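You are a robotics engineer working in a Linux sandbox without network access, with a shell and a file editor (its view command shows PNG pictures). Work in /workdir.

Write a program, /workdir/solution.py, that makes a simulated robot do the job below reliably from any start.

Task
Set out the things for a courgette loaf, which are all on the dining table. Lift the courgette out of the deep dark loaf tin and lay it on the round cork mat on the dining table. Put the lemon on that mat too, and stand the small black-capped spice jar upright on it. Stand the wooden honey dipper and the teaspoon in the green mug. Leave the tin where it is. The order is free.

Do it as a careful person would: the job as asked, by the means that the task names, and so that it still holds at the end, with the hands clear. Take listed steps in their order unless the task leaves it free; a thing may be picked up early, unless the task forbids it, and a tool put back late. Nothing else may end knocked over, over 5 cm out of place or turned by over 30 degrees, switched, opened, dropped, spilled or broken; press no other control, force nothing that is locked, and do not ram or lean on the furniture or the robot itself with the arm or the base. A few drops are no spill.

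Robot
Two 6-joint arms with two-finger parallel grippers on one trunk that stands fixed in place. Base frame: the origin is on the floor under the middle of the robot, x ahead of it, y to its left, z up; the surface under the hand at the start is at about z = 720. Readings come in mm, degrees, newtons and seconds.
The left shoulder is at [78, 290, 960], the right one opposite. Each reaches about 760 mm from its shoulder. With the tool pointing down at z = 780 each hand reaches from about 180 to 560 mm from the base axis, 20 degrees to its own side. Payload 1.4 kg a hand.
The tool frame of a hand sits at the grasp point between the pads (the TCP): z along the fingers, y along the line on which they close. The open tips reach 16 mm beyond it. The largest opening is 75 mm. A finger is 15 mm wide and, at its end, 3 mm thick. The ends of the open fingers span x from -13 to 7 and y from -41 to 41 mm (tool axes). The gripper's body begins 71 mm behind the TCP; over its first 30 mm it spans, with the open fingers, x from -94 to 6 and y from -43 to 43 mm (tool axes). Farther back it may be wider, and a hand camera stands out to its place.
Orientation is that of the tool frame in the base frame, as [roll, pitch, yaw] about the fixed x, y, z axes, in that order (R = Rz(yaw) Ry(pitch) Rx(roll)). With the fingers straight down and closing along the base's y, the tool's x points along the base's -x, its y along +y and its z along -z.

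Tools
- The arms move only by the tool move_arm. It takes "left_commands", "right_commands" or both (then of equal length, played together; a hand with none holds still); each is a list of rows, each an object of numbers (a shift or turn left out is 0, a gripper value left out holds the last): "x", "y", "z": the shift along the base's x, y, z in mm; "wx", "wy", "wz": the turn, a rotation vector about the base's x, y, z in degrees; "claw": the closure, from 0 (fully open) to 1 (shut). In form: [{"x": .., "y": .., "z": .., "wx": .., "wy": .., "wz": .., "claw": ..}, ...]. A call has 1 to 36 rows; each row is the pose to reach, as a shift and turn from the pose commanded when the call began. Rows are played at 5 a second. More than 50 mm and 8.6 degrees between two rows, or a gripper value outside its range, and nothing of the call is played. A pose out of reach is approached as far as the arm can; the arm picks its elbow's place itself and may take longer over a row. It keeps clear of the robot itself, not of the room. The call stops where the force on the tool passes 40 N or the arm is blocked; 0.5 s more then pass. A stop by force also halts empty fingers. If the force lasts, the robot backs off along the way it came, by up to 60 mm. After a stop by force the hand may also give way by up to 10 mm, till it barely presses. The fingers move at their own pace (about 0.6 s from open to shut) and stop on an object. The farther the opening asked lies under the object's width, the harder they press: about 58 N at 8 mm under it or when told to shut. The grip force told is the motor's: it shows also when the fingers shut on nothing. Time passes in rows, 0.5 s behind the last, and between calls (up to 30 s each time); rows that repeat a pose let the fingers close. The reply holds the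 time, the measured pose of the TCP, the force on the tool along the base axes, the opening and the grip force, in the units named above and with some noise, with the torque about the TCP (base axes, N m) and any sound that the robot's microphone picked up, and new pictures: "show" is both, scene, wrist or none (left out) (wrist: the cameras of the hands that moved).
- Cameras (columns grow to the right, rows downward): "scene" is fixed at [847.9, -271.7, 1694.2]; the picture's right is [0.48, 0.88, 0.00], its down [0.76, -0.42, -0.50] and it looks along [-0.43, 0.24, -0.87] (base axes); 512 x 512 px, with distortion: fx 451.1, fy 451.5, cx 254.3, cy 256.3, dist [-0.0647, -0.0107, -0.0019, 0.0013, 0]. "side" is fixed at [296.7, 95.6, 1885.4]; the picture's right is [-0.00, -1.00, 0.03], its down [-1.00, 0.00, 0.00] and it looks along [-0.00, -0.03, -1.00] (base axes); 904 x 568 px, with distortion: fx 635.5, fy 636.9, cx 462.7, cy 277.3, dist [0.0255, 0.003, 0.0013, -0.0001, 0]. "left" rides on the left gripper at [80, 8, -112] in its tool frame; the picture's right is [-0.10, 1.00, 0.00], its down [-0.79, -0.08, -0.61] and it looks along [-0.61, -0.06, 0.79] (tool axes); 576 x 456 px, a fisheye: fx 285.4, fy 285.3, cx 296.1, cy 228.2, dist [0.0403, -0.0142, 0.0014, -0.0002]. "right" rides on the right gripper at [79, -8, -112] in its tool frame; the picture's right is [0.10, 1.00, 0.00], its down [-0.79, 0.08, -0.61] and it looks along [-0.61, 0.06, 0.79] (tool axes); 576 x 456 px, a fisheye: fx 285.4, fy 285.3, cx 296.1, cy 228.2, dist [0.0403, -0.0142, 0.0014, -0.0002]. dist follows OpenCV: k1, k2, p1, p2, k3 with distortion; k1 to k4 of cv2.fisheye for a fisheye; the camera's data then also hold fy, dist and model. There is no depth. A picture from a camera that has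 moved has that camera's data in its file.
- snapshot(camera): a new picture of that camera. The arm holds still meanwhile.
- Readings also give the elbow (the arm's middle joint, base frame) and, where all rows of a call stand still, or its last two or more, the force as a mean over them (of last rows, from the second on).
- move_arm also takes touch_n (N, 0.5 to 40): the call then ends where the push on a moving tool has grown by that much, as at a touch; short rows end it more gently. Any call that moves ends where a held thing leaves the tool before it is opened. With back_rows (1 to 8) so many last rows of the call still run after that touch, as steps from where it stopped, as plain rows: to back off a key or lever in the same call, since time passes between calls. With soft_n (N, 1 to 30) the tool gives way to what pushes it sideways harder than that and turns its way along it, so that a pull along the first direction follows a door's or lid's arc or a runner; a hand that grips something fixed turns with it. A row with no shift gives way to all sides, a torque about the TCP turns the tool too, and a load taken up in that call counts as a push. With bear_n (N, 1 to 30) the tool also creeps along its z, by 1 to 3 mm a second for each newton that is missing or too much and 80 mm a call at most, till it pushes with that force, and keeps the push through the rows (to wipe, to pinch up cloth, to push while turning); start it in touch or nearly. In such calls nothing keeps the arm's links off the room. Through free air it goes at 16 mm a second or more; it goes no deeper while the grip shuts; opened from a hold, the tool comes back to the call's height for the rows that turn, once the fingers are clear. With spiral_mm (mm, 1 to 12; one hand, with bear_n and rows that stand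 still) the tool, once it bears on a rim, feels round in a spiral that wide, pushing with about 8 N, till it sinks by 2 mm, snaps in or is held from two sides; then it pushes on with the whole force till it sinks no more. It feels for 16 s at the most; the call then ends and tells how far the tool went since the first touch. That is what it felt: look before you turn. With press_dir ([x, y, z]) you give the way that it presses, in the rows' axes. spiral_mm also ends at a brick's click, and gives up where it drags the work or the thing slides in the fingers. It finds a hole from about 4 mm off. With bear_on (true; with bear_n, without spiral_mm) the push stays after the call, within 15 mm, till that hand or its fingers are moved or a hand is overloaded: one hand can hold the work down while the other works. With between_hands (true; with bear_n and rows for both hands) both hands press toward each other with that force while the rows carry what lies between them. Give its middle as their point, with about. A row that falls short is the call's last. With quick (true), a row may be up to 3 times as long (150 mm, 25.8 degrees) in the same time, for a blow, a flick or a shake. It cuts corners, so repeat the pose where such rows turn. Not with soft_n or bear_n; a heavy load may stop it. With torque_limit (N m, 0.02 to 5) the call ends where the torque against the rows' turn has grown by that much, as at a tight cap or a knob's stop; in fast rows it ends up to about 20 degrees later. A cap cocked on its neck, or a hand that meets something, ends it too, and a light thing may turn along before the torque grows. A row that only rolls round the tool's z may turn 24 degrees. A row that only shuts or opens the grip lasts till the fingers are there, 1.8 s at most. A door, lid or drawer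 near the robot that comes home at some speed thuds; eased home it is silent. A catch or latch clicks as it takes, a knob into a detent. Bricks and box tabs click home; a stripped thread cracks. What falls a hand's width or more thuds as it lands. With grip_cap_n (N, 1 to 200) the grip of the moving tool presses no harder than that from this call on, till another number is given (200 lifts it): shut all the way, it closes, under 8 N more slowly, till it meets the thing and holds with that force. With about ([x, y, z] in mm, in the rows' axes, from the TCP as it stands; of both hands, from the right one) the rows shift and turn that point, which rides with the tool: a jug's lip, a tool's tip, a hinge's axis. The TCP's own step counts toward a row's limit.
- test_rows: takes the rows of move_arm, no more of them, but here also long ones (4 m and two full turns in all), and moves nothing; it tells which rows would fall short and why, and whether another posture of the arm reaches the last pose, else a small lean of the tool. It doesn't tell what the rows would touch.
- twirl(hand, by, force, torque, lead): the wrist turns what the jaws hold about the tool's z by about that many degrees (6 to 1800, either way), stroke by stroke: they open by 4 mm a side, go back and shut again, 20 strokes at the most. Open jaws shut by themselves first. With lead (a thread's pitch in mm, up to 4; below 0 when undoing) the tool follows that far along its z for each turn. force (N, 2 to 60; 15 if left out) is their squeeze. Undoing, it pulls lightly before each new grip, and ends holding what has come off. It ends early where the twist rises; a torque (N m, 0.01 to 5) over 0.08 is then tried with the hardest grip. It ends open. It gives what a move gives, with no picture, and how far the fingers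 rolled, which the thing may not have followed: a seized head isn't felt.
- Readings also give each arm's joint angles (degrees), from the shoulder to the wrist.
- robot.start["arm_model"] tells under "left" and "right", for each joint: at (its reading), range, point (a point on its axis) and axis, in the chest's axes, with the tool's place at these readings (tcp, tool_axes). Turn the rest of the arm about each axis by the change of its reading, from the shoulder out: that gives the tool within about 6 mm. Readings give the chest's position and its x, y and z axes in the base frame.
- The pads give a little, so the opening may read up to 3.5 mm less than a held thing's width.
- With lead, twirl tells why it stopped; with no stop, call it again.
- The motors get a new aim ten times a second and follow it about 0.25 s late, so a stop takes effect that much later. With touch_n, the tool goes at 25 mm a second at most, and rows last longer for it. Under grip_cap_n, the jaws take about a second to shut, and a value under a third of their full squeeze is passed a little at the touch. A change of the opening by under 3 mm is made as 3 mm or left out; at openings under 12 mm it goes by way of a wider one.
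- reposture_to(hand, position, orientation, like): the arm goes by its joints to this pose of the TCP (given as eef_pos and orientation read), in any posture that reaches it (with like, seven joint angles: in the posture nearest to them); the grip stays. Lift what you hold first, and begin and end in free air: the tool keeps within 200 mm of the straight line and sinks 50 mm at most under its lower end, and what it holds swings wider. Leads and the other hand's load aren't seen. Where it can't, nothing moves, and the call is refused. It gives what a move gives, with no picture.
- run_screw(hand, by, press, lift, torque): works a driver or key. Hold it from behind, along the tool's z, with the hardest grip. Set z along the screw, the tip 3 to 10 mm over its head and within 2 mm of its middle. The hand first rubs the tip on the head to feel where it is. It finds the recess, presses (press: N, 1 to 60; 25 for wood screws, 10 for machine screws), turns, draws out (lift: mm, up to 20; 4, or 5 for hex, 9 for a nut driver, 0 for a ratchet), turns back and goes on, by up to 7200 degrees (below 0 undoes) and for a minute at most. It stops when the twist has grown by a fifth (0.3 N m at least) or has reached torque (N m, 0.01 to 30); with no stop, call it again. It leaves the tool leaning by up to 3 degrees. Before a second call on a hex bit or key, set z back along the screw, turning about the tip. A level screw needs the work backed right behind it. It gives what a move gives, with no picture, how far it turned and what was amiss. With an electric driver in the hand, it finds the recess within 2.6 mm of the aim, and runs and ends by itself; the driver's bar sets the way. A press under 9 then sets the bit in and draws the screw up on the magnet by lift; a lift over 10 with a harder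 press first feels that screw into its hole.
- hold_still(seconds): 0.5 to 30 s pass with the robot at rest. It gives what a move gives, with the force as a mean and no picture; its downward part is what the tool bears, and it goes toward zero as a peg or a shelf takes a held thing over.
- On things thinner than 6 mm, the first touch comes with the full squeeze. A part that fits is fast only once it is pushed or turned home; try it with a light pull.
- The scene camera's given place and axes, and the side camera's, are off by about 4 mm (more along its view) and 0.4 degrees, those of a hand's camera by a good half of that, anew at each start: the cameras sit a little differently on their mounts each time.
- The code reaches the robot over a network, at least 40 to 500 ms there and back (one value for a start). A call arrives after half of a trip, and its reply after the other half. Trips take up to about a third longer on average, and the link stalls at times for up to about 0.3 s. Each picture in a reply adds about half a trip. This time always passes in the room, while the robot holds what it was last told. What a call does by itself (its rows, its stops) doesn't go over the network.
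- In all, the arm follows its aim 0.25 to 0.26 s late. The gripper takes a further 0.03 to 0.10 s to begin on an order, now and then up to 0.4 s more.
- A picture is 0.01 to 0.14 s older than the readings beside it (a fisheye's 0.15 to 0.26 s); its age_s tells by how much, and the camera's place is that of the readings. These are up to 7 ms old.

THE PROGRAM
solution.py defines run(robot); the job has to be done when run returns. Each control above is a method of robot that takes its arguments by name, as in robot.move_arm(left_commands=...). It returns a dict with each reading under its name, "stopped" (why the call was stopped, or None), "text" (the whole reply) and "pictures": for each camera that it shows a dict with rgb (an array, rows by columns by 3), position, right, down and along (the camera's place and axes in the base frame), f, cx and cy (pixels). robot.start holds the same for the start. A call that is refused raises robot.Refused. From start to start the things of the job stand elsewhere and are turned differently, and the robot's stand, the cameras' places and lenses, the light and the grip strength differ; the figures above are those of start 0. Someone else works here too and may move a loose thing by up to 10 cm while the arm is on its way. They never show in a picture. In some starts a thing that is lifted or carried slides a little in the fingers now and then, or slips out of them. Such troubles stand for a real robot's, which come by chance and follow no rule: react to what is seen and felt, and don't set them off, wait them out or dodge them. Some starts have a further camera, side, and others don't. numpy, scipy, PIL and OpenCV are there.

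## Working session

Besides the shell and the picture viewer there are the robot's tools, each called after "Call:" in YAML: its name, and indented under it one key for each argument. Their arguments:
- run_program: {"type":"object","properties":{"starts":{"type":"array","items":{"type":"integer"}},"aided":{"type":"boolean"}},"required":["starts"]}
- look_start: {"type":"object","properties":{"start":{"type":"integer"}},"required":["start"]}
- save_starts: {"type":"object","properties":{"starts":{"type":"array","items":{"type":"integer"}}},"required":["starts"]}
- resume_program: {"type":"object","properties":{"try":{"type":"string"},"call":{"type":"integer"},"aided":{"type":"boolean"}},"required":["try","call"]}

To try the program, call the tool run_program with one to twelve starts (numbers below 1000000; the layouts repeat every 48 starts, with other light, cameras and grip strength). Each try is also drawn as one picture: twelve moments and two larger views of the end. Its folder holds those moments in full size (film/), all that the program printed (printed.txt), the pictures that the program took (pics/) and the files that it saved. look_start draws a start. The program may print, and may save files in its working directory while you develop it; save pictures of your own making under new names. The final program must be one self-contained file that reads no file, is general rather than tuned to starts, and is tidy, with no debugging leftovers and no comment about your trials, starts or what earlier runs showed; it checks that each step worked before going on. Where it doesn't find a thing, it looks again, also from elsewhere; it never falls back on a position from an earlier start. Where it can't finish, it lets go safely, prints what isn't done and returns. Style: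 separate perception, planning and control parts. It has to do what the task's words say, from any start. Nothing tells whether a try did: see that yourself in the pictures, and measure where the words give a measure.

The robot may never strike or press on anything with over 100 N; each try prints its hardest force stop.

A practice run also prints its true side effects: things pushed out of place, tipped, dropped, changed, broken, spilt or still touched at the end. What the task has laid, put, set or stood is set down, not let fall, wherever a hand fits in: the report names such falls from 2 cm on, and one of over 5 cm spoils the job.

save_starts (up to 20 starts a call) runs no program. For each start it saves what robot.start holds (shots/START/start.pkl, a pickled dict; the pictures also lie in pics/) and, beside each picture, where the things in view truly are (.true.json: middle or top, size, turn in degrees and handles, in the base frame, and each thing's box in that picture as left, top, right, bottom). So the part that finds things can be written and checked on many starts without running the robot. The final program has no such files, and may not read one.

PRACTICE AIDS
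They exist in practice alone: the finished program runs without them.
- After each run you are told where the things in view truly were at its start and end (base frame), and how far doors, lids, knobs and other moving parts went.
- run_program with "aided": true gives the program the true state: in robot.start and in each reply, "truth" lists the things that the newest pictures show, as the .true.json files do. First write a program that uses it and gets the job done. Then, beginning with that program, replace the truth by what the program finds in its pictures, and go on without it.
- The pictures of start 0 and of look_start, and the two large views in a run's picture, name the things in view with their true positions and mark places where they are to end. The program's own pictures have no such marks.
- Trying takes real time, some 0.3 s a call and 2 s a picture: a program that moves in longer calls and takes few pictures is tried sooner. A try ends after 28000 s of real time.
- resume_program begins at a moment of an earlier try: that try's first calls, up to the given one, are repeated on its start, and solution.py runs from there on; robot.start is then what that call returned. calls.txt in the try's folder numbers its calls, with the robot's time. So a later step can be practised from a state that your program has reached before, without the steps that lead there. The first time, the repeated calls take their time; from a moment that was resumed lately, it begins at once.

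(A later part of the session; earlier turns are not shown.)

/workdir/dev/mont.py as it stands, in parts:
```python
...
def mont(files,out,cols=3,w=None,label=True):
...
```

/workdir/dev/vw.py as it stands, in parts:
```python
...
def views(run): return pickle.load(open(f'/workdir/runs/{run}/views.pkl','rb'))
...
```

```bash
cd /workdir/dev; cat parts/p2_planning.py
```

```text
# ----------------------------------------------------------------------------
# Planning
# ----------------------------------------------------------------------------

LEAST_CLEARANCE = 2.5
HOVER = 65.0
PAD_POINT = {"courgette": (-4, 0, 4), "lemon": (-7, 0, -2), "jar": (-8, 0, -4),
             "dipper": (-4, 0, 10), "spoon": (-4, 0, 10)}
MAT_SPOTS = {"courgette": (0, -70), "lemon": (-70, 55), "jar": (55, 65)}
CAMERA_PLACE = np.array([79.0, 0.0, -111.5])
CLEAR_SIGHT = 22.0

# For each way of taking a thing, the least, the best and the greatest of: the
# place along the thing, the fingers' lean along it, their swing round it, their
# skew about the vertical, and their opening.
GRASP_RANGES = {
    "courgette": [(-30, -12, 5), (-45, 0, 45), (-25, 0, 25), (-6, 0, 6), (54, 68, 75)],
    "lemon": [(-5, 0, 5), (-60, 0, 60), (-50, 0, 50), (-42, 0, 42), (66, 75, 75)],
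    "standing jar": [(-2, 0, 6), (-92, -65, -15), (-180, 0, 180), (0, 0, 0), (60, 75, 75)],
    "jar": [(-14, -8, -2), (-50, 0, 50), (-45, 0, 45), (-15, 0, 15), (58, 70, 75)],
    "dipper": [(-50, -32, 12), (-45, 0, 50), (-30, 0, 30), (-65, 0, 65), (24, 40, 62)],
    "spoon": [(-42, -28, 20), (-45, 0, 50), (-30, 0, 30), (-65, 0, 65), (20, 36, 62)],
}


class Choices:
    """A record whose fields are single values or equally long arrays."""

    def __getitem__(self, index):
        return type(self)(*(value[index] for value in vars(self).values()))

    def __len__(self):
        return len(self.cost)


@dataclass
class Grasp(Choices):
    """The tool's pose, its pose in the thing's frame once the fingers have shut,
    their opening before, the way up from there, and a cost."""
    tool: Pose
    hold: Pose
    opening: np.ndarray
    lift: np.ndarray
    cost: np.ndarray

    def backed(self, distance):
        return self.tool.shifted(-distance * self.tool.R[..., 2])


@dataclass
class Spot(Choices):
    """The frame in which a thing is to end, the way back from there, and a cost."""
    frame: Pose
    entry: np.ndarray
    cost: np.ndarray


def crowding(clearance, wanted=14.0):
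    return np.where(clearance < LEAST_CLEARANCE, np.inf, 6 * (np.maximum(wanted - clearance, 0) / wanted) ** 2)


def release_opening(name):
    return {"courgette": 66.0, "lemon": FULL_OPENING, "jar": 66.0}.get(name, 26.0)


def held_opening(name):
    return 2 * float(np.interp(-20, *OUTLINES[name].T))


class Planner:
    """Chooses grasps, places, viewpoints and paths for one arm among the known things."""

    def __init__(self, linkage, joint_error, scene, other_arm=()):
        self.linkage = linkage
        self.joints = linkage.joints
        self.joint_error = joint_error
        self.scene = scene
        self.other_arm = other_arm
        self.random = np.random.default_rng(scene.looks)

    def joint_room(self, q):
        motors = q - self.joint_error
        return np.nan_to_num(np.minimum(motors - JOINT_LOW, JOINT_HIGH - motors), nan=-30.0)

    def strain(self, q):
        """A cost that grows near the joints' limits and is infinite beyond them."""
        room = self.joint_room(q)
        cost = 3 * (np.maximum(1 - room / [10, 10, 22, 10, 20, 10], 0) ** 2).sum(-1)
        return np.where(room.min(-1) < 0, np.inf, cost)

    def _gap(self, centres, radii, skip=(), floor=True):
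        """The least distance of balls from the robot, the things and the table."""
        gap = box_distance(np.abs(centres - BEAM_CENTRE) - BEAM_HALF) - 2
        gap = np.minimum(gap, length(centres[..., :2] - self.linkage.base.p[:2]) - 55)
        for part in self.other_arm:
            gap = np.minimum(gap, part.distance(centres))
        for name, thing in self.scene.things.items():
            if name not in skip and (floor or name != "mat"):
                near = (length(centres - thing.centre) < thing.size + radii + 50) & (
                    centres[..., 2] < thing.highest() + radii + 50)
                gap[near] = np.minimum(gap[near], thing.distance(centres[near]))
        if floor:
            gap = np.minimum(gap, centres[..., 2] - TABLE_Z)
        return np.minimum((gap - radii).min(-1), 50)

    def hand_gap(self, q, opening, around=None, held=None):
        """The arm's clearance. The fingers' ends may be at a thing that they are
        around, and then also at the table."""
        q = np.nan_to_num(q)
        centres, radii = finger_balls(opening)
        centres = self.linkage.tool(q).place(centres)
        ends = radii < 4
        return np.min([self._gap(*self.linkage.balls(q), (held,)),
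                       self._gap(centres[..., ~ends, :], radii[~ends], (held,)),
                       self._gap(centres[..., ends, :], radii[ends], (held, around), floor=around is None)], 0)

    def load_gap(self, thing, frames, skip=(), floor=True):
        along, radii = thing.balls()
        return self._gap(frames.place(np.outer(along, X)), radii, (thing.name, *skip), floor)

    # Grasps

    def _settled(self, thing, tool, opening):
        """Moves tools along their fingers so that these touch the table for a thin
        thing and stay above it for a thick one. Also tells how far they went on."""
        centres, radii = finger_balls(opening)
        support = self.scene.support(thing)
        height = (tool.place(centres)[..., 2] - radii).min(-1) - support
        thin = thing.name in UTENSILS and thing.lowest() < support + 6 and abs(thing.axis[2]) < 0.2
        drop = height if thin else np.minimum(height - 5, 0)
        return tool.shifted(tool.R[..., 2] * (drop / np.maximum(-tool.R[..., 2, 2], 0.3))[..., None]), drop

    def _grasps_from(self, thing, samples, flips):
        """The grasps that the samples describe, and by how much each misses being possible."""
        along, lean, swing, skew, opening = samples.T
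        pivot = thing.centre + along[:, None] * thing.axis
        twist = Pose(pivot - apply(turn(Z, skew), pivot), turn(Z, skew))
        frames = twist * thing.frame()
        axes = frames.R @ turn(X, swing) @ turn(Y, -lean) @ np.diag([1.0, -1, -1]) @ turn(Z, 180 * flips)
        tool, drop = self._settled(thing, Pose(pivot - apply(axes, PAD_POINT[thing.name]), axes), opening)
        grasps = Grasp(tool, frames.inverse() * tool, opening, np.zeros_like(pivot), np.zeros(len(pivot)))
        ways = np.array([self.joints(grasps.backed(back)) for back in (0, 20, 42, HOVER)])
        room = self.joint_room(ways).min((0, 2))
        fingers, radii = finger_balls(opening)
        play = (thing.distance(tool.place(fingers)) - radii).min(-1)
        tips = tool.place(np.stack([np.outer(opening, side * Y / 2) + 16 * Z for side in (-1, 1)], 1))
        reach = 4 - (tips[..., 2].max(-1) - pivot[:, 2]) if thing.name in UTENSILS else 12 + drop
        gap = np.full(len(pivot), -20.0)
        near = np.flatnonzero((room > -6) & (reach > -6) & (play > -2))
        gap[near] = self.hand_gap(ways[:, near], opening[near], around=thing.name).min(0)
        if not thing.upright:
            gap = np.minimum(gap, self.load_gap(thing, frames, floor=False) + 8 + 60 / (1 + np.abs(skew)))
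        grasps.cost = (self.strain(ways).max(0) + crowding(gap) + crowding(play, 12.0) + np.where(reach < 0, np.inf, 0)
                       + (np.minimum(drop, 0) / 7) ** 2 + 2 * (thing.name in UTENSILS) * np.exp(-np.abs(reach) / 2))
        return grasps, np.min([gap - LEAST_CLEARANCE, play - LEAST_CLEARANCE, reach, room], 0)

    def grasps(self, thing):
        """Grasps from random samples; where few are possible, the samples close in on these."""
        low, best, high = np.array(GRASP_RANGES["standing jar" if thing.upright else thing.name], float).T
        spread = np.maximum(high - low, 1e-6) * [0.25, 0.3, 0.16, 0.08, 0.25]
        if thing.upright:
            spread[2] = 2000
        plain = np.clip(best + self.random.normal(size=(2000, 5)) * spread * [1, 1, 1, 0.3, 1], low, high)
        samples = np.vstack([plain, self.random.uniform(low, high, (3000, 5))])
        flips = self.random.integers(0, 2, len(samples))
        for shrink in (0.1, 0.06, 0.04, 0.03, None):
            grasps, margin = self._grasps_from(thing, samples, flips)
            grasps.cost = grasps.cost + 0.5 * dot((samples - best) / spread, (samples - best) / spread) * 0.5
            if (margin > 4).sum() > 60 or shrink is None:
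                break
            parents = np.argsort(0.02 * np.abs(samples[:, 3]) - np.minimum(margin, 8))[:100].repeat(12)
            jitter = shrink * (high - low) * self.random.normal(size=(len(parents), 5))
            jitter[::12] = 0
            samples, flips = np.clip(samples[parents] + jitter, low, high), flips[parents]
        order = np.argsort(grasps.cost)[:500]
        return self._with_lifts(thing, grasps[order[np.isfinite(grasps.cost[order])]])

    def _with_lifts(self, thing, grasps):
        """Adds to each grasp the best way to lift the thing clear."""
        if not len(grasps):
            return grasps
        in_tin = self.scene.in_tin(thing)
        height = TABLE_Z + 84 - thing.lowest() if in_tin else 30.0
        back = -grasps.tool.R[..., 2] / np.maximum(-grasps.tool.R[..., 2, 2], 0.6)[..., None]
        lifts = height * np.array([np.broadcast_to(way, back.shape) for way in (Z, back, Z + 0.7 * X)])
        lifts = lifts[:1] if in_tin else lifts
        costs = np.zeros(lifts.shape[:2])
        for part in (0.5, 1.0):
            tools = grasps.tool.shifted(part * lifts)
            q = self.joints(tools)
            gap = self.hand_gap(q, held_opening(thing.name), thing.name, thing.name)
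            if not in_tin:
                gap = np.minimum(gap, self.load_gap(thing, tools * grasps.hold.inverse(), floor=False) + 6)
            costs = np.maximum(costs, self.strain(q) + crowding(gap))
        costs = 0.5 * costs + 0.3 * np.arange(len(lifts))[:, None]
        grasps = replace(grasps, lift=lifts[costs.argmin(0), np.arange(len(grasps))], cost=grasps.cost + costs.min(0))
        return grasps[np.isfinite(grasps.cost)]

    def regrasp(self, grasp, old, new):
        """The same grasp on a thing that has proved to lie a little elsewhere, or None."""
        change = (azimuth(new.axis) - azimuth(old.axis) + 180) % 360 - 180
        for swing in [0.0] if old.upright else [change] + [0.0] * int(abs(change) < 8):
            pivot = (grasp.tool.p - old.centre) @ old.axis
            tool = Pose(new.centre + pivot * new.axis, turn(Z, swing)) * grasp.tool.shifted(
                -old.centre - pivot * old.axis)
            moved = replace(grasp, tool=self._settled(new, tool, grasp.opening)[0])
            q = np.array([self.joints(moved.backed(back)) for back in (0, 20, 42)])
            if self.joint_room(q).min() > -1 and self.hand_gap(q, grasp.opening, around=new.name).min() > 0.5:
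                return moved
        return None

    # Places

    def _spots_on(self, thing, xy, z, cost):
        """Frames of a thing at rest at level places, in every direction."""
        index, direction = grid(np.arange(len(xy)), np.arange(0, 360, 15))
        index = index.astype(int)
        rest = (standing if thing.name == "jar" else lying)(thing.name, (0, 0), 0.0, z)
        frames = Pose(np.column_stack([xy[index], np.full(len(index), rest.centre[2])]),
                      turn(Z, direction) @ rest.frame().R)
        cost = cost[index] + crowding(self.load_gap(thing, frames, floor=False) - 8, 40.0)
        return Spot(frames, np.tile(30 * Z, (len(index), 1)), cost)

    def spots_on_mat(self, thing):
        middle = self.scene.things["mat"].centre[:2]
        offsets = np.column_stack(grid(np.arange(-120, 121, 24), np.arange(-120, 121, 24)))
        offsets = offsets[length(offsets) < 125]
        spots = self._spots_on(thing, middle + offsets, MAT_Z, (length(offsets - MAT_SPOTS[thing.name]) / 60) ** 2)
        along, radii = thing.balls()
        inside = MAT_RADIUS - (length(spots.frame.place(np.outer(along, X))[..., :2] - middle) + radii).max(-1)
        spots.cost = spots.cost + crowding(inside - 18, 25.0)
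        return spots[np.isfinite(spots.cost)]

    def spots_on_table(self, thing):
        """Free places on the bare table, where a thing can be laid to be taken anew."""
        xy = np.column_stack(grid(np.arange(240, 720, 30), np.arange(-420, 540, 30)))
        xy = xy[(self.scene.edge_room(xy) > 55) & (length(xy - self.linkage.base.p[:2]) < 620)]
        spots = self._spots_on(thing, xy, TABLE_Z, length(xy - thing.centre[:2]) / 250)
        ends = spots.frame.place(np.outer(thing.outline[[0, -1], 0], X))[..., :2]
        off_mat = (length(ends - self.scene.things["mat"].centre[:2]) - MAT_RADIUS).min(-1)
        spots.cost = spots.cost + crowding(np.minimum(self.scene.edge_room(ends).min(-1) - 25, off_mat - 15), 25.0)
        return spots[np.isfinite(spots.cost)]

    def spots_in_mug(self, thing):
        """Frames of a utensil that stands head down in the mug, leaning a little."""
        mug = self.scene.things["mug"]
        lean, towards, aside, spin = grid([3, 10, 17, 22], np.arange(0, 360, 30), [-11, 0, 11], np.arange(0, 360, 12))
        axes = turn(Z, towards) @ turn(Y, 90 + lean) @ turn(X, spin)
        middle = np.array([*mug.centre[:2], MUG_FLOOR + 45]) + aside[:, None] * heading(towards + 90)
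        tips = middle + axes[..., 0] * (44 / np.cos(np.radians(lean)))[:, None]
        frames = Pose(tips - thing.outline[-1, 0] * axes[..., 0], axes)
        entry = (MUG_RIM + 16 - MUG_FLOOR) * (Z + (np.array([*mug.centre[:2], 0]) - tips * [1, 1, 0]) / 98)
        along, radii = thing.balls()
        wall = other = np.full(len(lean), np.inf)
        for part in np.linspace(0, 1, 6):
            way = frames.shifted(part * entry)
            wall = np.minimum(wall, (mug.distance(way.place(np.outer(along, X))) - radii).min(-1))
            other = np.minimum(other, self.load_gap(thing, way, ("mug",), floor=False))
        cost = 0.6 * crowding(wall, 20.0) + (np.maximum(6 - other, 0) / 12) ** 2 + 0.3 * (lean < 5)
        return Spot(frames, entry, cost)[np.isfinite(cost)]

    def goal_spots(self, thing):
        return self.spots_in_mug(thing) if thing.name in UTENSILS else self.spots_on_mat(thing)

    def _place_costs(self, hold, spots, start):
        """Costs, as far as the joints tell, of bringing holds to spots. A utensil
        had best lean away from the hand, and so from the next one."""
        tool = spots.frame * hold
        q = self.joints(tool)
        cost = spots.cost + np.maximum(self.strain(q), self.strain(self.joints(tool.shifted(spots.entry))))
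        leaning = dot(spots.frame.R[:, :2, 0], unit(tool.R[:, :2, 2])) * (spots.frame.R[:, 2, 0] < -0.7)
        return cost + 3 * leaning + np.nan_to_num(length((q - start) / [150, 150, 150, 120, 80, 200]))

    def place_cost(self, name, tool, entry):
        """The cost of the arm's closeness to things on its way in and out."""
        shut, spread = held_opening(name), release_opening(name)
        ways = [(tool, spread), (tool.shifted(0.5 * entry), shut), (tool.shifted(entry), shut),
                (tool.shifted(-30 * tool.R[..., 2]), spread), (tool.shifted(-HOVER * tool.R[..., 2]), spread)]
        costs = []
        for way, opening in ways:
            q = self.joints(way)
            costs.append(crowding(self.hand_gap(q, opening, name, name)) + np.where(np.isinf(self.strain(q)), np.inf, 0))
        return np.max(costs, 0)

    def _cheapest(self, name, holds, spots, costs):
        """Checks pairs of a hold and a spot for clearance, from the cheapest on."""
        order = np.argsort(costs)
        order = order[np.isfinite(costs[order])][:4000]
        best, lowest = None, np.inf
        for first in range(0, len(order), 250):
            batch = order[first:first + 250]
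            if costs[batch[0]] >= lowest - 0.3:
                break
            total = costs[batch] + self.place_cost(name, spots.frame[batch] * holds[batch], spots.entry[batch])
            if total.min() < lowest:
                best, lowest = batch[total.argmin()], total.min()
        return best, lowest

    def pick_and_place(self, thing, grasps, spots):
        """The best grasp and spot, and their cost; None and infinity if there are none."""
        if not len(grasps) or not len(spots):
            return None, None, np.inf
        count = len(grasps) * len(spots)
        picked, placed = np.divmod(self.random.choice(count, min(count, 90000), replace=False), len(spots))
        holds, spots = grasps.hold[picked], spots[placed]
        costs = grasps.cost[picked] + self._place_costs(holds, spots, self.joints(grasps.tool)[picked])
        best, cost = self._cheapest(thing.name, holds, spots, costs)
        return (None, None, np.inf) if best is None else (grasps[picked[best]], spots[best], cost)

    def place(self, load, q, spots):
        """The best spot for a thing in the hand (given in the tool's frame), or None."""
        if not len(spots):
            return None
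        holds = load.frame().inverse()[None][np.zeros(len(spots), int)]
        best, _ = self._cheapest(load.name, holds, spots, self._place_costs(holds, spots, q))
        return None if best is None else spots[best]

    # Ways and viewpoints

    def path(self, start, goal, opening, load=None):
        """Joint angles along a free curve that stays low and short, or None."""
        ends = self.linkage.tool(np.array([start, goal]))
        shifts = np.column_stack(grid([0, 90], [0], [0, 45, 90, 150, 230]))
        handles = [self.joints(ends[k].shifted(shifts)) for k in (0, 1)]
        first, second = (handle[index.astype(int)] for handle, index in zip(handles, grid(*[range(len(shifts))] * 2)))
        handles = np.stack([first, second], 1)
        handles = handles[np.isfinite(handles).all((1, 2))]
        t = np.linspace(0, 1, 25)
        weights = np.column_stack([(1 - t) ** 3, 3 * t * (1 - t) ** 2, 3 * t * t * (1 - t), t ** 3])
        best, lowest = None, np.inf
        for spread in (16.0, 9.0, 5.0, None):
            knots = np.concatenate([np.broadcast_to(start, (len(handles), 1, 6)), handles,
                                    np.broadcast_to(goal, (len(handles), 1, 6))], 1)
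            curves = weights @ knots
            danger, cost = self._path_costs(curves, opening, load)
            cost = cost + 20 * danger
            if np.where(danger > 0, np.inf, cost).min() < lowest:
                index = np.where(danger > 0, np.inf, cost).argmin()
                best, lowest = curves[index], cost[index]
            if lowest < 6 or spread is None:
                break
            handles = handles[np.argsort(cost)[:10]].repeat(15, 0)
            handles = handles + spread * self.random.normal(size=handles.shape)
        return best

    def _path_costs(self, curves, opening, load):
        """How far each curve is from being safe, and its cost. Near its ends a curve
        may be as close to things as these are."""
        tools = self.linkage.tool(curves)
        gap = self.hand_gap(curves, opening)
        cost = length(np.diff(tools.p, axis=1)).sum(1) / 400 + length(np.diff(curves, axis=1)).sum(1) / 300
        if load is not None:
            frames = tools * load.frame()
            gap = np.minimum(gap, self.load_gap(load, frames))
            cost += (frames.p[..., 2].max(1) - frames.p[:, [0, -1], 2].max(1)) / 50
            cost += np.maximum(50 - self.scene.edge_room(frames.p[..., :2]), 0).mean(1) / 10
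        from_ends = [length(tools.p - tools.p[:, [k]]) + 2 * length(curves - curves[:, [k]]) for k in (0, -1)]
        wanted, least = (np.minimum(most, np.minimum(gap[:, [0]] + slope * from_ends[0], gap[:, [-1]] + slope * from_ends[1]))
                         for most, slope in ((32, 0.3), (12, 0.03)))
        room = self.joint_room(curves).min(-1)
        danger = np.maximum(least - 2 - gap, np.minimum(room[:, [0, -1]].min(1, keepdims=True), 0) - 0.1 - room)
        return np.maximum(danger, 0).max(1), cost + 10 * (np.maximum(wanted - gap, 0) / 25).max(1) ** 2

    def viewpoint(self, start, target, distance, slopes=(0, 15, 30, 45), preferred=None, avoid=()):
        """Joint angles from which the hand's camera sees the target clear of the fingers, or None.
        A line of sight is preferred along the given one, and unlike those to avoid."""
        bearing, slope, roll, far = grid(np.arange(0, 360, 20), slopes, np.arange(0, 360, 30), [0.85, 1.0, 1.3])
        axes = turn(Z, bearing) @ turn(Y, 180 - slope) @ turn(Z, roll)
        sight = axes[..., 2]
        eyes = target - (far * distance)[:, None] * sight
        axes = axes @ turn(Y, CLEAR_SIGHT)
        q = self.joints(Pose(eyes - axes @ CAMERA_PLACE, axes))
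        cost = (self.strain(q) + np.nan_to_num(length((q - start) / 120)) + 4 * np.abs(far - 1)
                + (slope - slopes[0]) / 40 + np.where(behind_beam(eyes, target), np.inf, 0))
        if preferred is not None:
            cost += 4 * (1 - np.abs(sight @ preferred))
        for other in avoid:
            cost += 4 * np.maximum(1 - angle_between(sight, other) / 35, 0)
        order = np.argsort(cost)[:300]
        order = order[np.isfinite(cost[order])]
        line = target - np.linspace(60, distance, 12)[:, None] * sight[order, None]
        blocked = self._gap(line, np.zeros(12), UTENSILS, floor=False) < 12
        cost = cost[order] + crowding(self.hand_gap(q[order], FULL_OPENING) - 15, 25.0) + 5 * blocked
        return q[order[cost.argmin()]] if np.isfinite(cost).any() else None
```

```bash
cd /workdir/dev; cat parts/p3_control.py parts/p4_job.py parts/z_log.py; cat vw.py common.py mont.py
```

```text
# ----------------------------------------------------------------------------
# Control
# ----------------------------------------------------------------------------

MOST_ROWS = 36
FREE_PACE, LOADED_PACE, NEAR_PACE = (42.0, 7.5), (30.0, 6.5), (14.0, 4.0)
FRICTION = np.array([0.1, 0.05, 0.1, 0.15, 0.1, 0.1])
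FRICTION_PER_NM = np.array([0.0, 0.055, 0.08, 0.1, 0.1, 0.0])


class Setback(Exception):
    """A step did not work as planned."""


class Arm:
    """Drives one arm and its gripper. Poses and joint angles are the true ones,
    as far as the calibration knows them."""

    def __init__(self, robot, side, calibration):
        self.robot = robot
        self.side = side
        self.calibration = calibration
        self.reply = robot.start
        self.lag = np.zeros(6)
        self.load = None

    @property
    def reading(self):
        axes = Rotation.from_euler("xyz", self.reply[f"{self.side}_orientation"], degrees=True).as_matrix()
        return Pose(np.array(self.reply[f"{self.side}_eef_pos"], float), axes)

    @property
    def motors(self):
        angles, mirror = self.reply[f"{self.side}_joint angles"], -SIDE[self.side]
        coarse = np.array([mirror * angles[0], angles[1], angles[3], angles[4],
                           mirror * (angles[5] - 90), mirror * angles[6]])
        fine = NOMINAL[self.side].joints(self.reading)
        return fine if (np.abs(fine - coarse) < 1).all() else coarse

    @property
    def joint_error(self):
        return self.calibration.joint_error(self.side, self.motors)

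    @property
    def joints(self):
        return self.motors + self.joint_error

    @property
    def linkage(self):
        return self.calibration.linkage(self.side)

    @property
    def tool(self):
        return self.linkage.tool(self.joints)

    @property
    def opening(self):
        return self.reply[f"{self.side}_gripper_width"]

    def _call(self, rows, **options):
        try:
            self.reply = self.robot.move_arm(**{f"{self.side}_commands": rows}, **options)
        except self.robot.Refused as refusal:
            raise Setback(f"a move was refused: {refusal}") from refusal
        if self.reply["stopped"]:
            raise Setback(f"a move was stopped: {self.reply['stopped']}")

    def _friction(self, motors):
        """The angles by which the joints trail their commands."""
        return FRICTION + FRICTION_PER_NM * np.abs(NOMINAL[self.side].torques(motors, 0.0))

    def _play(self, commands, opening):
        claw = {} if opening is None else {"claw": float(np.clip(1 - opening / FULL_OPENING, 0, 1))}
        while len(commands):
            origin, poses = NOMINAL[self.side].tool(self.motors + self.lag), NOMINAL[self.side].tool(commands)
            steps = np.hstack([poses.p - origin.p, rotation_vector(poses.R @ origin.R.T)])[:MOST_ROWS]
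            count = np.append(length(steps[:, 3:]) < 160, False).argmin()
            self.lag = np.zeros(6)
            self._call([dict(zip(("x", "y", "z", "wx", "wy", "wz"), step.tolist()), **claw) for step in steps[:count]])
            if length(self.reading.p - poses.p[count - 1]) > 45:
                raise Setback("the arm fell short of its aim")
            most = 2 * self._friction(self.motors)
            self.lag, commands = np.clip(commands[count - 1] - self.motors, -most, most), commands[count:]

    def follow(self, path, pace=None, opening=None):
        """Follows joint angles, with a soft start and stop. Each joint's command leads by its friction."""
        pace = pace or (FREE_PACE if self.load is None else LOADED_PACE)
        path = np.array([q - self.calibration.joint_error(self.side, q - self.joint_error) for q in path])
        path[0], lags = self.motors, [self.lag]
        for before, after in zip(path, path[1:]):
            band = self._friction(after)
            lags.append(np.clip(lags[-1] + 5 * (after - before), np.minimum(-band, lags[-1]), np.maximum(band, lags[-1])))
        path = path + lags
        poses = NOMINAL[self.side].tool(path)
        turns = length(rotation_vector(poses.R[1:] @ transposed(poses.R[:-1])))
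        progress = np.append(0, np.cumsum(np.maximum(length(np.diff(poses.p, axis=0)) / pace[0], turns / pace[1]) + 1e-6))
        rows = np.arange(int(np.ceil(progress[-1])) + 2)
        speeds = np.minimum(np.minimum(rows, rows[::-1]) + 0.5, 2)
        moments = progress[-1] * np.cumsum(speeds) / speeds.sum()
        self._play(np.column_stack([np.interp(moments, progress, q) for q in path.T]), opening)

    def straight(self, goal, pace=NEAR_PACE, opening=None):
        path = self.linkage.joints(self.tool.towards(goal, np.linspace(0, 1, 9)))
        path = path[np.isfinite(path).all(1)]
        if len(path) < 7:
            raise Setback("a pose is out of reach")
        self.follow(path, pace, opening)

    def settle(self, goal, within=1.5):
        """Goes straight to a pose and corrects what friction leaves. Returns what is still missing."""
        for _ in range(4):
            self.straight(goal)
            if length(goal.p - self.tool.p) < within:
                break
        return goal.p - self.tool.p

    def land(self, force, rows=7):
        """Sinks till the hand bears on something."""
        self._call([{"z": 0.0}] * rows, bear_n=force, press_dir=[0, 0, -1])

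    def pinch(self, force):
        """Shuts the fingers while their tips bear on the table."""
        self._call([{"z": 0.0}] * 6 + [{"claw": 1.0}] * 6, bear_n=3, press_dir=[0, 0, -1], grip_cap_n=force)

    def grip(self, force):
        self._call([{"claw": 1.0}] * 4, grip_cap_n=force)

    def open(self, opening):
        self._call([{"claw": 1 - opening / FULL_OPENING}] * 2)


# ----------------------------------------------------------------------------
# The job
# ----------------------------------------------------------------------------

USUAL_SIDE = {"courgette": "right", "lemon": "right", "jar": "right", "spoon": "left", "dipper": "left"}
OTHER_SIDE = {"left": "right", "right": "left"}
GRIP_FORCE = {"courgette": 35, "lemon": 30, "jar": 35, "spoon": 60, "dipper": 60}
MASS = {"courgette": 0.25, "lemon": 0.11, "jar": 0.1, "spoon": 0.02, "dipper": 0.02}
SURVEY = {"left": [(520, 250), (270, 160)], "right": [(480, -100), (280, -20)]}


class Job:
    def __init__(self, robot):
        self.robot = robot
        self.calibration = Calibration()
        self.arms = {side: Arm(robot, side, self.calibration) for side in SIDE}
        self.scene = Scene(self.calibration)
        self.scene.start = robot.start['truth']
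        self.scene.mat0 = np.array([t for t in robot.start['truth'] if 'mat' in t['name']][0]['centre'][:2])

    def view(self, name):
        reply = self.robot.snapshot(camera=name)
        camera = Camera(reply["pictures"][name])
        others = [(arm.linkage, arm.joints, arm.opening) for arm in self.arms.values() if arm.side != name]
        if name == "scene":
            hidden = arms_mask(self.calibration.scene_camera(camera), others)
            if self.calibration.map is None:
                self.calibration.take_map(camera, hidden)
            return View(self.calibration.scene_camera(camera), hidden, reply['truth'])
        arm = self.arms[name]
        hidden = (hand_mask(self.calibration.mounted(name, camera, arm.motors), arm.opening)
                  | arms_mask(self.calibration.hand_camera(name, camera, arm.motors), others))
        ok = self.calibration.register(name, camera, arm.motors, hidden)
        if not ok: print('  no registration')
        return View(self.calibration.hand_camera(name, camera, arm.motors), hidden, reply['truth'])

    def look(self, *names):
        views = [self.view(name) for name in names]
        self.scene.update(views)
        return views

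    def planner(self, arm):
        other = self.arms[OTHER_SIDE[arm.side]]
        elbow, wrist, tool = other.linkage.frames(other.joints)
        parts = [Capsule(other.linkage.base.p, elbow, 60), Capsule(elbow, wrist.p, 60),
                 Capsule(wrist.p, tool.p, 60), Capsule(*tool.place(np.array([[-75.0, 0, -90], [80, 0, -120]])), 45)]
        return Planner(arm.linkage, arm.joint_error, self.scene, parts)

    def travel(self, arm, goal, opening=None):
        path = self.planner(arm).path(arm.joints, goal, max(arm.opening, opening or 0), arm.load)
        if path is None:
            raise Setback("there is no free way")
        arm.follow(path, opening=opening)

    def park(self, arm):
        goal = np.array([60.0 * SIDE[arm.side], -5, 95, 80, 0, 0])
        if length(goal - arm.motors) > 5:
            self.travel(arm, goal + arm.joint_error, FULL_OPENING)

    def visit(self, arm, target, distance, **wishes):
        q = self.planner(arm).viewpoint(arm.joints, target, distance, **wishes)
        if q is None:
            raise Setback("there is no viewpoint")
        self.travel(arm, q, FULL_OPENING)
        return self.look(arm.side)

    def survey(self):
        for arm in self.arms.values():
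            self.park(arm)
        self.look("scene")
        for arm in self.arms.values():
            for xy in SURVEY[arm.side]:
                self.visit(arm, np.array([*xy, TABLE_Z]), 340)
            if arm.side == "left":
                self.park(arm)

    def choose(self, name):
        thing = self.scene.things[name]
        for side in (USUAL_SIDE[name], OTHER_SIDE[USUAL_SIDE[name]]):
            arm = self.arms[side]
            self.park(self.arms[OTHER_SIDE[side]])
            planner = self.planner(arm)
            grasp, spot, cost = planner.pick_and_place(thing, planner.grasps(thing), planner.goal_spots(thing))
            if grasp is not None:
                print(name, side, 'cost', cost, 'hold', grasp.hold.p, rotation_vector(grasp.hold.R), 'opening', grasp.opening)
                return arm, grasp
        raise Setback("it can't be reached")

    def take(self, arm, name, grasp):
        thing = self.scene.things[name]
        self.travel(arm, arm.linkage.joints(grasp.backed(HOVER)), grasp.opening)
        for back in (30, None):
            self.look(arm.side)
            seen = self.scene.things[name]
            print('  moved', seen.centre - thing.centre)
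            grasp = length(seen.centre - thing.centre) < 15 and self.planner(arm).regrasp(grasp, thing, seen)
            if grasp is None or grasp is False:
                raise Setback("it has moved")
            thing = seen
            if back:
                print('  miss', arm.settle(grasp.backed(back), 2.5))
        if name in UTENSILS:
            print('  miss', arm.settle(grasp.tool.shifted(5 * Z), 2.5))
            arm.pinch(GRIP_FORCE[name])
        else:
            print('  miss', arm.settle(grasp.tool, 2.5))
            arm.grip(GRIP_FORCE[name])
        print('  gripped', arm.opening, arm.reply[arm.side + '_finger_force'], arm.tool.p - grasp.tool.p, arm.reply[arm.side + '_contact_force'])
        load = thing.moved(arm.tool.inverse())
        yaw = np.degrees(np.arcsin(load.axis[1]))
        arm.load = replace(grasp, hold=grasp.hold).hold.inverse()
        arm.load = Thing.at(name, grasp.hold.inverse())
        self.scene.held = name
        del self.scene.things[name]
        self.look(arm.side)
        self.calibration.load[arm.side] = MASS[name]
        print('  lift miss', arm.settle(grasp.tool.shifted(grasp.lift), 6))
        print('  lifted', arm.opening)
        if arm.opening < (0.3 if name in UTENSILS else 0.5 * held_opening(name)):
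            raise Setback("the fingers are empty")
        self.report(arm, self.look(arm.side, "scene"))

    def report(self, arm, views):
        for t in [t for v in views for t in v.truth if TRUE_NAMES[t['name']] == arm.load.name][:1]:
            shift = np.append(self.calibration.part("mat") - self.scene.mat0, 0)
            th = arm.load.moved(arm.tool)
            print('  in hand off', arm.tool.R.T @ (np.array(t['centre']) + shift - th.centre), 'yaw', t['yaw'], azimuth(th.axis).round(), 'tilt', t['tilt'],
                  np.degrees(np.arcsin(th.axis[2])).round(), t['foot_top_z'], th.lowest().round(), th.highest().round(), 'width', arm.opening)

    def put(self, arm):
        name = arm.load.name
        for again in (0, 1):
            planner = self.planner(arm)
            spot = planner.place(arm.load, arm.joints, planner.goal_spots(arm.load))
            if spot is None:
                raise Setback("there is no place for it")
            tool = spot.frame * arm.load.frame().inverse()
            self.travel(arm, arm.linkage.joints(tool.shifted(spot.entry)))
            self.report(arm, self.look(arm.side, "scene"))
            break
        if name in UTENSILS:
            other = self.arms[OTHER_SIDE[arm.side]]
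            try:
                self.report(arm, self.visit(other, arm.load.moved(arm.tool).ends()[1], 260, slopes=(45, 30, 60), preferred=arm.tool.R[:, 1]))
            except Setback as setback:
                print('  observer', setback)
            print('  miss', arm.settle(tool.shifted(spot.entry), 2.5))
            arm.straight(tool.shifted(0.4 * spot.entry))
            print('  miss', arm.settle(tool, 2.5))
            self.report(arm, self.look(arm.side, other.side))
        else:
            print('  miss', arm.settle(tool.shifted(6 * Z), 3))
            arm.land(2)
            print('  landed', arm.tool.p - tool.p, arm.reply[arm.side + '_contact_force'])
            self.report(arm, self.look(arm.side))
        self.scene.things[name] = arm.load.moved(arm.tool)
        arm.load = self.scene.held = None
        self.calibration.load[arm.side] = 0.0
        tool = arm.tool
        arm.open(release_opening(name))
        print('  opened', arm.tool.p - tool.p)
        arm.straight(tool.shifted(-HOVER * tool.R[:, 2]))
        before = self.scene.things[name]
        self.look(arm.side, "scene", *([other.side] if name in UTENSILS else []))
        print('  after', self.scene.things[name].centre - before.centre, self.scene.is_done(name))

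    def recover(self, arm):
        if arm.load is not None:
            arm.load = self.scene.held = None
            self.calibration.load[arm.side] = 0.0
            arm.open(50)
        arm.straight(arm.tool.shifted(-30 * arm.tool.R[:, 2]))
        self.look(arm.side, "scene")

    def run(self):
        self.survey()
        for _ in range(2):
            for name in USUAL_SIDE:
                arm = None
                try:
                    if not self.scene.is_done(name):
                        arm, grasp = self.choose(name)
                        self.take(arm, name, grasp)
                        self.put(arm)
                except Setback as setback:
                    print(name, 'SETBACK', setback)
                    if arm: self.recover(arm)
        for arm in self.arms.values():
            self.park(arm)
        self.look("scene")
        print('not done', [n for n in USUAL_SIDE if not self.scene.is_done(n)])


def run(robot):
    Job(robot).run()


import pickle, time
np.set_printoptions(precision=1, suppress=True, linewidth=200)
_plain_run, _plain_view, _LOG = run, Job.view, []


def _logged_view(self, name):
    view = _plain_view(self, name)
    camera = view.camera
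    _LOG.append(dict(name=name, rgb=camera.rgb, p=camera.pose.p, R=camera.pose.R, focal=camera.focal, middle=camera.middle, dist=camera.dist,
                     fisheye=camera.fisheye, hidden=np.packbits(view.hidden), truth=_TRUTH[0], look=self.scene.looks, call=_TRUTH[1],
                     mat=self.calibration.part('mat').copy(), table=self.calibration.part('table').copy(),
                     things={n: dict(vars(t)) for n, t in self.scene.things.items()},
                     arms={s: dict(q=a.joints, base=self.calibration.part((s, 'base')).copy(), opening=a.opening,
                                   load=a.load and dict(vars(a.load))) for s, a in self.arms.items()}))
    return view


Job.view = _logged_view
_TRUTH, _CALLS = [None, 0], []


class _Spy:
    def __init__(self, robot):
        self._robot, self._seen = robot, {}

    def __getattr__(self, key):
        value = getattr(self._robot, key)
        if key not in ('snapshot', 'move_arm', 'hold_still'):
            return value

        def call(**arguments):
            reply = value(**arguments)
            _TRUTH[1] += 1
            _CALLS.append((key, arguments, {k: ({c: {a: b for a, b in p.items() if a != 'rgb'} for c, p in v.items()} if k == 'pictures' and v else v) for k, v in reply.items()}))
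            if key == 'snapshot':
                _TRUTH[0] = reply.get('truth')
            elif reply['stopped']:
                print('  call', _TRUTH[1], 'STOPPED', reply['stopped'])
            for line in reply.get('text', '').splitlines():
                if key != 'snapshot' and not line.startswith(('left', 'right', 'time_s', 'chest', 'truth')):
                    print('  call', _TRUTH[1], 'says', line[:200])
            return reply
        return call


def run(robot):
    began = time.process_time()
    try:
        _plain_run(_Spy(robot))
    finally:
        print('calls', _TRUTH[1], 'views', len(_LOG), 'cpu', round(time.process_time() - began))
        pickle.dump((robot.start, _CALLS), open('calls.pkl', 'wb'))
        pickle.dump(_LOG, open('views.pkl', 'wb'))
import pickle,numpy as np,cv2,sys,time
from mont import mont
np.set_printoptions(precision=1,suppress=True,linewidth=200)
def parts(*names): return ''.join(open('/workdir/dev/parts/'+[f for f in __import__('os').listdir('/workdir/dev/parts') if f.startswith(n)][0]).read() for n in names)
def views(run): return pickle.load(open(f'/workdir/runs/{run}/views.pkl','rb'))
def calls(run): return pickle.load(open(f'/workdir/runs/{run}/calls.pkl','rb'))
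def rd(r,h):
    from scipy.spatial.transform import Rotation
    return np.array(r[h+'_eef_pos']),Rotation.from_euler('xyz',r[h+'_orientation'],degrees=True).as_matrix()
def camera_of(v,G):
    c=G['Camera'].__new__(G['Camera']); c.rgb=v['rgb']; c.pose=G['Pose'](v['p'],v['R']); c.focal,c.middle,c.dist,c.fisheye=v['focal'],v['middle'],v['dist'],v['fisheye']; return c
def hidden_of(v): return np.unpackbits(v['hidden'])[:v['rgb'][...,0].size].reshape(v['rgb'].shape[:2])>0
def crop(v,px,r,size):
    im=np.pad(v['rgb'][:,:,::-1],((r,r),(r,r),(0,0))); x,y=np.clip(np.rint(px).astype(int),0,np.array(v['rgb'].shape[1::-1])-1)
    return cv2.resize(im[y:y+2*r,x:x+2*r],(size,size),interpolation=cv2.INTER_CUBIC)
import pickle, json, numpy as np, cv2, os, glob
def load(s):
    return pickle.load(open(f'/workdir/shots/{s}/start.pkl','rb'))
def truth(s):
    t={}
    for f in glob.glob(f'/workdir/shots/{s}/pics/*.true.json'):
        for th in json.load(open(f))['things']:
            t.setdefault(th['name'],th)
    return t
import sys,cv2,numpy as np
def mont(files,out,cols=3,w=None,label=True):
    ims=[cv2.imread(f) if isinstance(f,str) else f for f in files]
    H=max(i.shape[0] for i in ims);W=max(i.shape[1] for i in ims)
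    o=[]
    for f,i in zip(files,ims):
        i=np.pad(i,((0,H-i.shape[0]),(0,W-i.shape[1]),(0,0)))
        if w: i=cv2.resize(i,(w,int(H*w/W)),interpolation=cv2.INTER_AREA)
        if label and isinstance(f,str): cv2.putText(i,f.split('/')[-1][:-4],(3,14),0,.5,(0,255,255),1)
        o.append(i)
    while len(o)%cols: o.append(0*o[0])
    cv2.imwrite(out,np.vstack([np.hstack(o[k:k+cols]) for k in range(0,len(o),cols)]))
if __name__=='__main__':
    mont(sys.argv[3:],'/workdir/dev/a.png',int(sys.argv[1]),int(sys.argv[2]) or None)
```

```bash
cd /workdir/dev; ls ../runs/010_start12 ../runs/010_start12/pics | head -30; python3 -c "
from vw import *
V=views('010_start12')
print(len(V),[ (i,v['name'][0]) for i,v in enumerate(V)])
mont([v['rgb'][:,:,::-1] for v in V[:20]],'a.png',5,400)
"; cat ../runs/010_start12/printed.txt | head -120
```

```text
../runs/010_start12:
calls.pkl
calls.txt
film
film.png
pics
printed.txt
solution.py
views.pkl

../runs/010_start12/pics:
000_left.json
000_left.png
000_right.json
000_right.png
000_scene.json
000_scene.png
000_side.json
000_side.png
004_scene.json
004_scene.png
006_left.json
006_left.png
009_left.json
009_left.png
013_right.json
013_right.png
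015_right.json
015_right.png
018_right.json
37 [(0, 's'), (1, 'l'), (2, 'l'), (3, 'r'), (4, 'r'), (5, 'r'), (6, 'r'), (7, 'r'), (8, 'r'), (9, 's'), (10, 'r'), (11, 's'), (12, 'r'), (13, 'r'), (14, 's'), (15, 'r'), (16, 'r'), (17, 'r'), (18, 'r'), (19, 's'), (20, 'r'), (21, 's'), (22, 'r'), (23, 'r'), (24, 's'), (25, 'r'), (26, 'r'), (27, 'r'), (28, 'r'), (29, 's'), (30, 'r'), (31, 's'), (32, 'r'), (33, 'r'), (34, 's'), (35, 'l'), (36, 'l')]
courgette right cost 4.686426785054433 hold [ 6.8 -0.   2.5] [-176.9   -0.1   30.1] opening 60.958703415536036
  moved [0.1 0.4 0. ]
  miss [-4.7 -3.8 -8. ]
  no registration
  moved [0. 0. 0.]
  miss [-2.8 -2.1 -1. ]
  gripped 39.5 31.4 [-1.9 -2.8  1.3] [-2.1, -2.9, 0.1]
  no registration
  lift miss [-0.9 -1.2 -5.3]
  lifted 39.5
  in hand off [-2.1  3.5  1. ] yaw -90.0 -90.0 tilt 4 -1.0 [804.0, 858.0] 809.0 855.0 width 39.5
  in hand off [-0.5  1.3 -0.9] yaw -165.0 -164.0 tilt 2 2.0 [743.0, 794.0] 743.0 790.0 width 39.5
  miss [-0.8 -0.  -0.9]
  landed [ 2.4 -0.1 -0.8] [-3.1, -0.8, 2.0]
  in hand off [-1.7  2.3 -0.4] yaw -166.0 -165.0 tilt 3 -0.0 [725.0, 774.0] 726.0 772.0 width 39.5
  opened [ 3.4 -0.1  0.1]
  after [0.6 1.6 0.9] True
lemon right cost 0.8376413272595786 hold [-6.6 -0.  -2.5] [ -0.  175.9  -0.7] opening 75.0
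  moved [-0.   0.1  0. ]
  miss [1.3 0.9 0.5]
  moved [-0.2  0.   0. ]
  miss [-0.   0.3  0.9]
  gripped 53.5 29.4 [ 1.7  0.4 -0.7] [-2.1, -0.8, -0.4]
  lift miss [1.8 1.6 1.4]
  lifted 53.2
  in hand off [ 0.9  1.6 -0.5] yaw 36.0 36.0 tilt 2 -1.0 [748.0, 808.0] 749.0 807.0 width 53.2
  in hand off [ 1.4  1.7 -0.7] yaw 15.0 15.0 tilt 2 -0.0 [753.0, 812.0] 752.0 810.0 width 53.2
  miss [ 1.   0.2 -0.5]
  landed [ 0.7  0.2 -1.2] [-2.5, -1.9, 2.4]
  in hand off [ 1.2  1.3 -1.2] yaw 15.0 15.0 tilt 2 -0.0 [725.0, 784.0] 725.0 783.0 width 53.2
  opened [ 1.1  0.1 -1.6]
  after [-1.6  0.   1.1] True
jar right cost 1.1592148612038107 hold [-8.3 -0.9 -0.7] [  43.2  -72.4 -141.5] opening 75.0
  moved [-0. -0.  0.]
  miss [ 0.5 -0.9  0. ]
  no registration
  moved [0. 0. 0.]
  miss [-0.4 -1.4 -1. ]
  gripped 43.1 33.6 [1.1 0.7 0.7] [-5.1, -3.2, 1.0]
  no registration
  lift miss [3.7 2.2 3.9]
  lifted 43.1
  no registration
  in hand off [2.  4.6 0.1] yaw 68.0 31.0 tilt 2 88.0 [743.0, 830.0] 746.0 832.0 width 43.1
  in hand off [0.6 1.2 1.7] yaw 68.0 7.0 tilt 2 88.0 [750.0, 837.0] 751.0 837.0 width 43.1
  miss [1.  0.7 1.8]
  landed [ 2.4 -0.2 -0.3] [-4.8, -0.2, 5.2]
  in hand off [-1.3  2.4  1.9] yaw 68.0 -160.0 tilt 0 90.0 [726.0, 811.0] 726.0 812.0 width 43.1
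  opened [1.5 0.6 0.7]
  after [ 0.4  3.3 -0.4] True
spoon left cost 4.312633134063116 hold [-47.    2.   12.3] [ -1.1 169.9 -13.5] opening 38.85883246551328
  moved [-0.  0.  0.]
  miss [ 1.6 -0.9  0.1]
  moved [ 33. -59.   0.]
calls 93 views 37 cpu 11
Traceback (most recent call last):
  File "solution.py", line 1614, in run
    _plain_run(_Spy(robot))
    ~~~~~~~~~~^^^^^^^^^^^^^
  File "solution.py", line 1563, in run
    Job(robot).run()
    ~~~~~~~~~~~~~~^^
  File "solution.py", line 1551, in run
    self.take(arm, name, grasp)
    ~~~~~~~~~^^^^^^^^^^^^^^^^^^
  File "solution.py", line 1471, in take
    print('  miss', arm.settle(grasp.tool.shifted(5 * Z), 2.5))
                               ^^^^^^^^^^
AttributeError: 'numpy.bool' object has no attribute 'tool'
```

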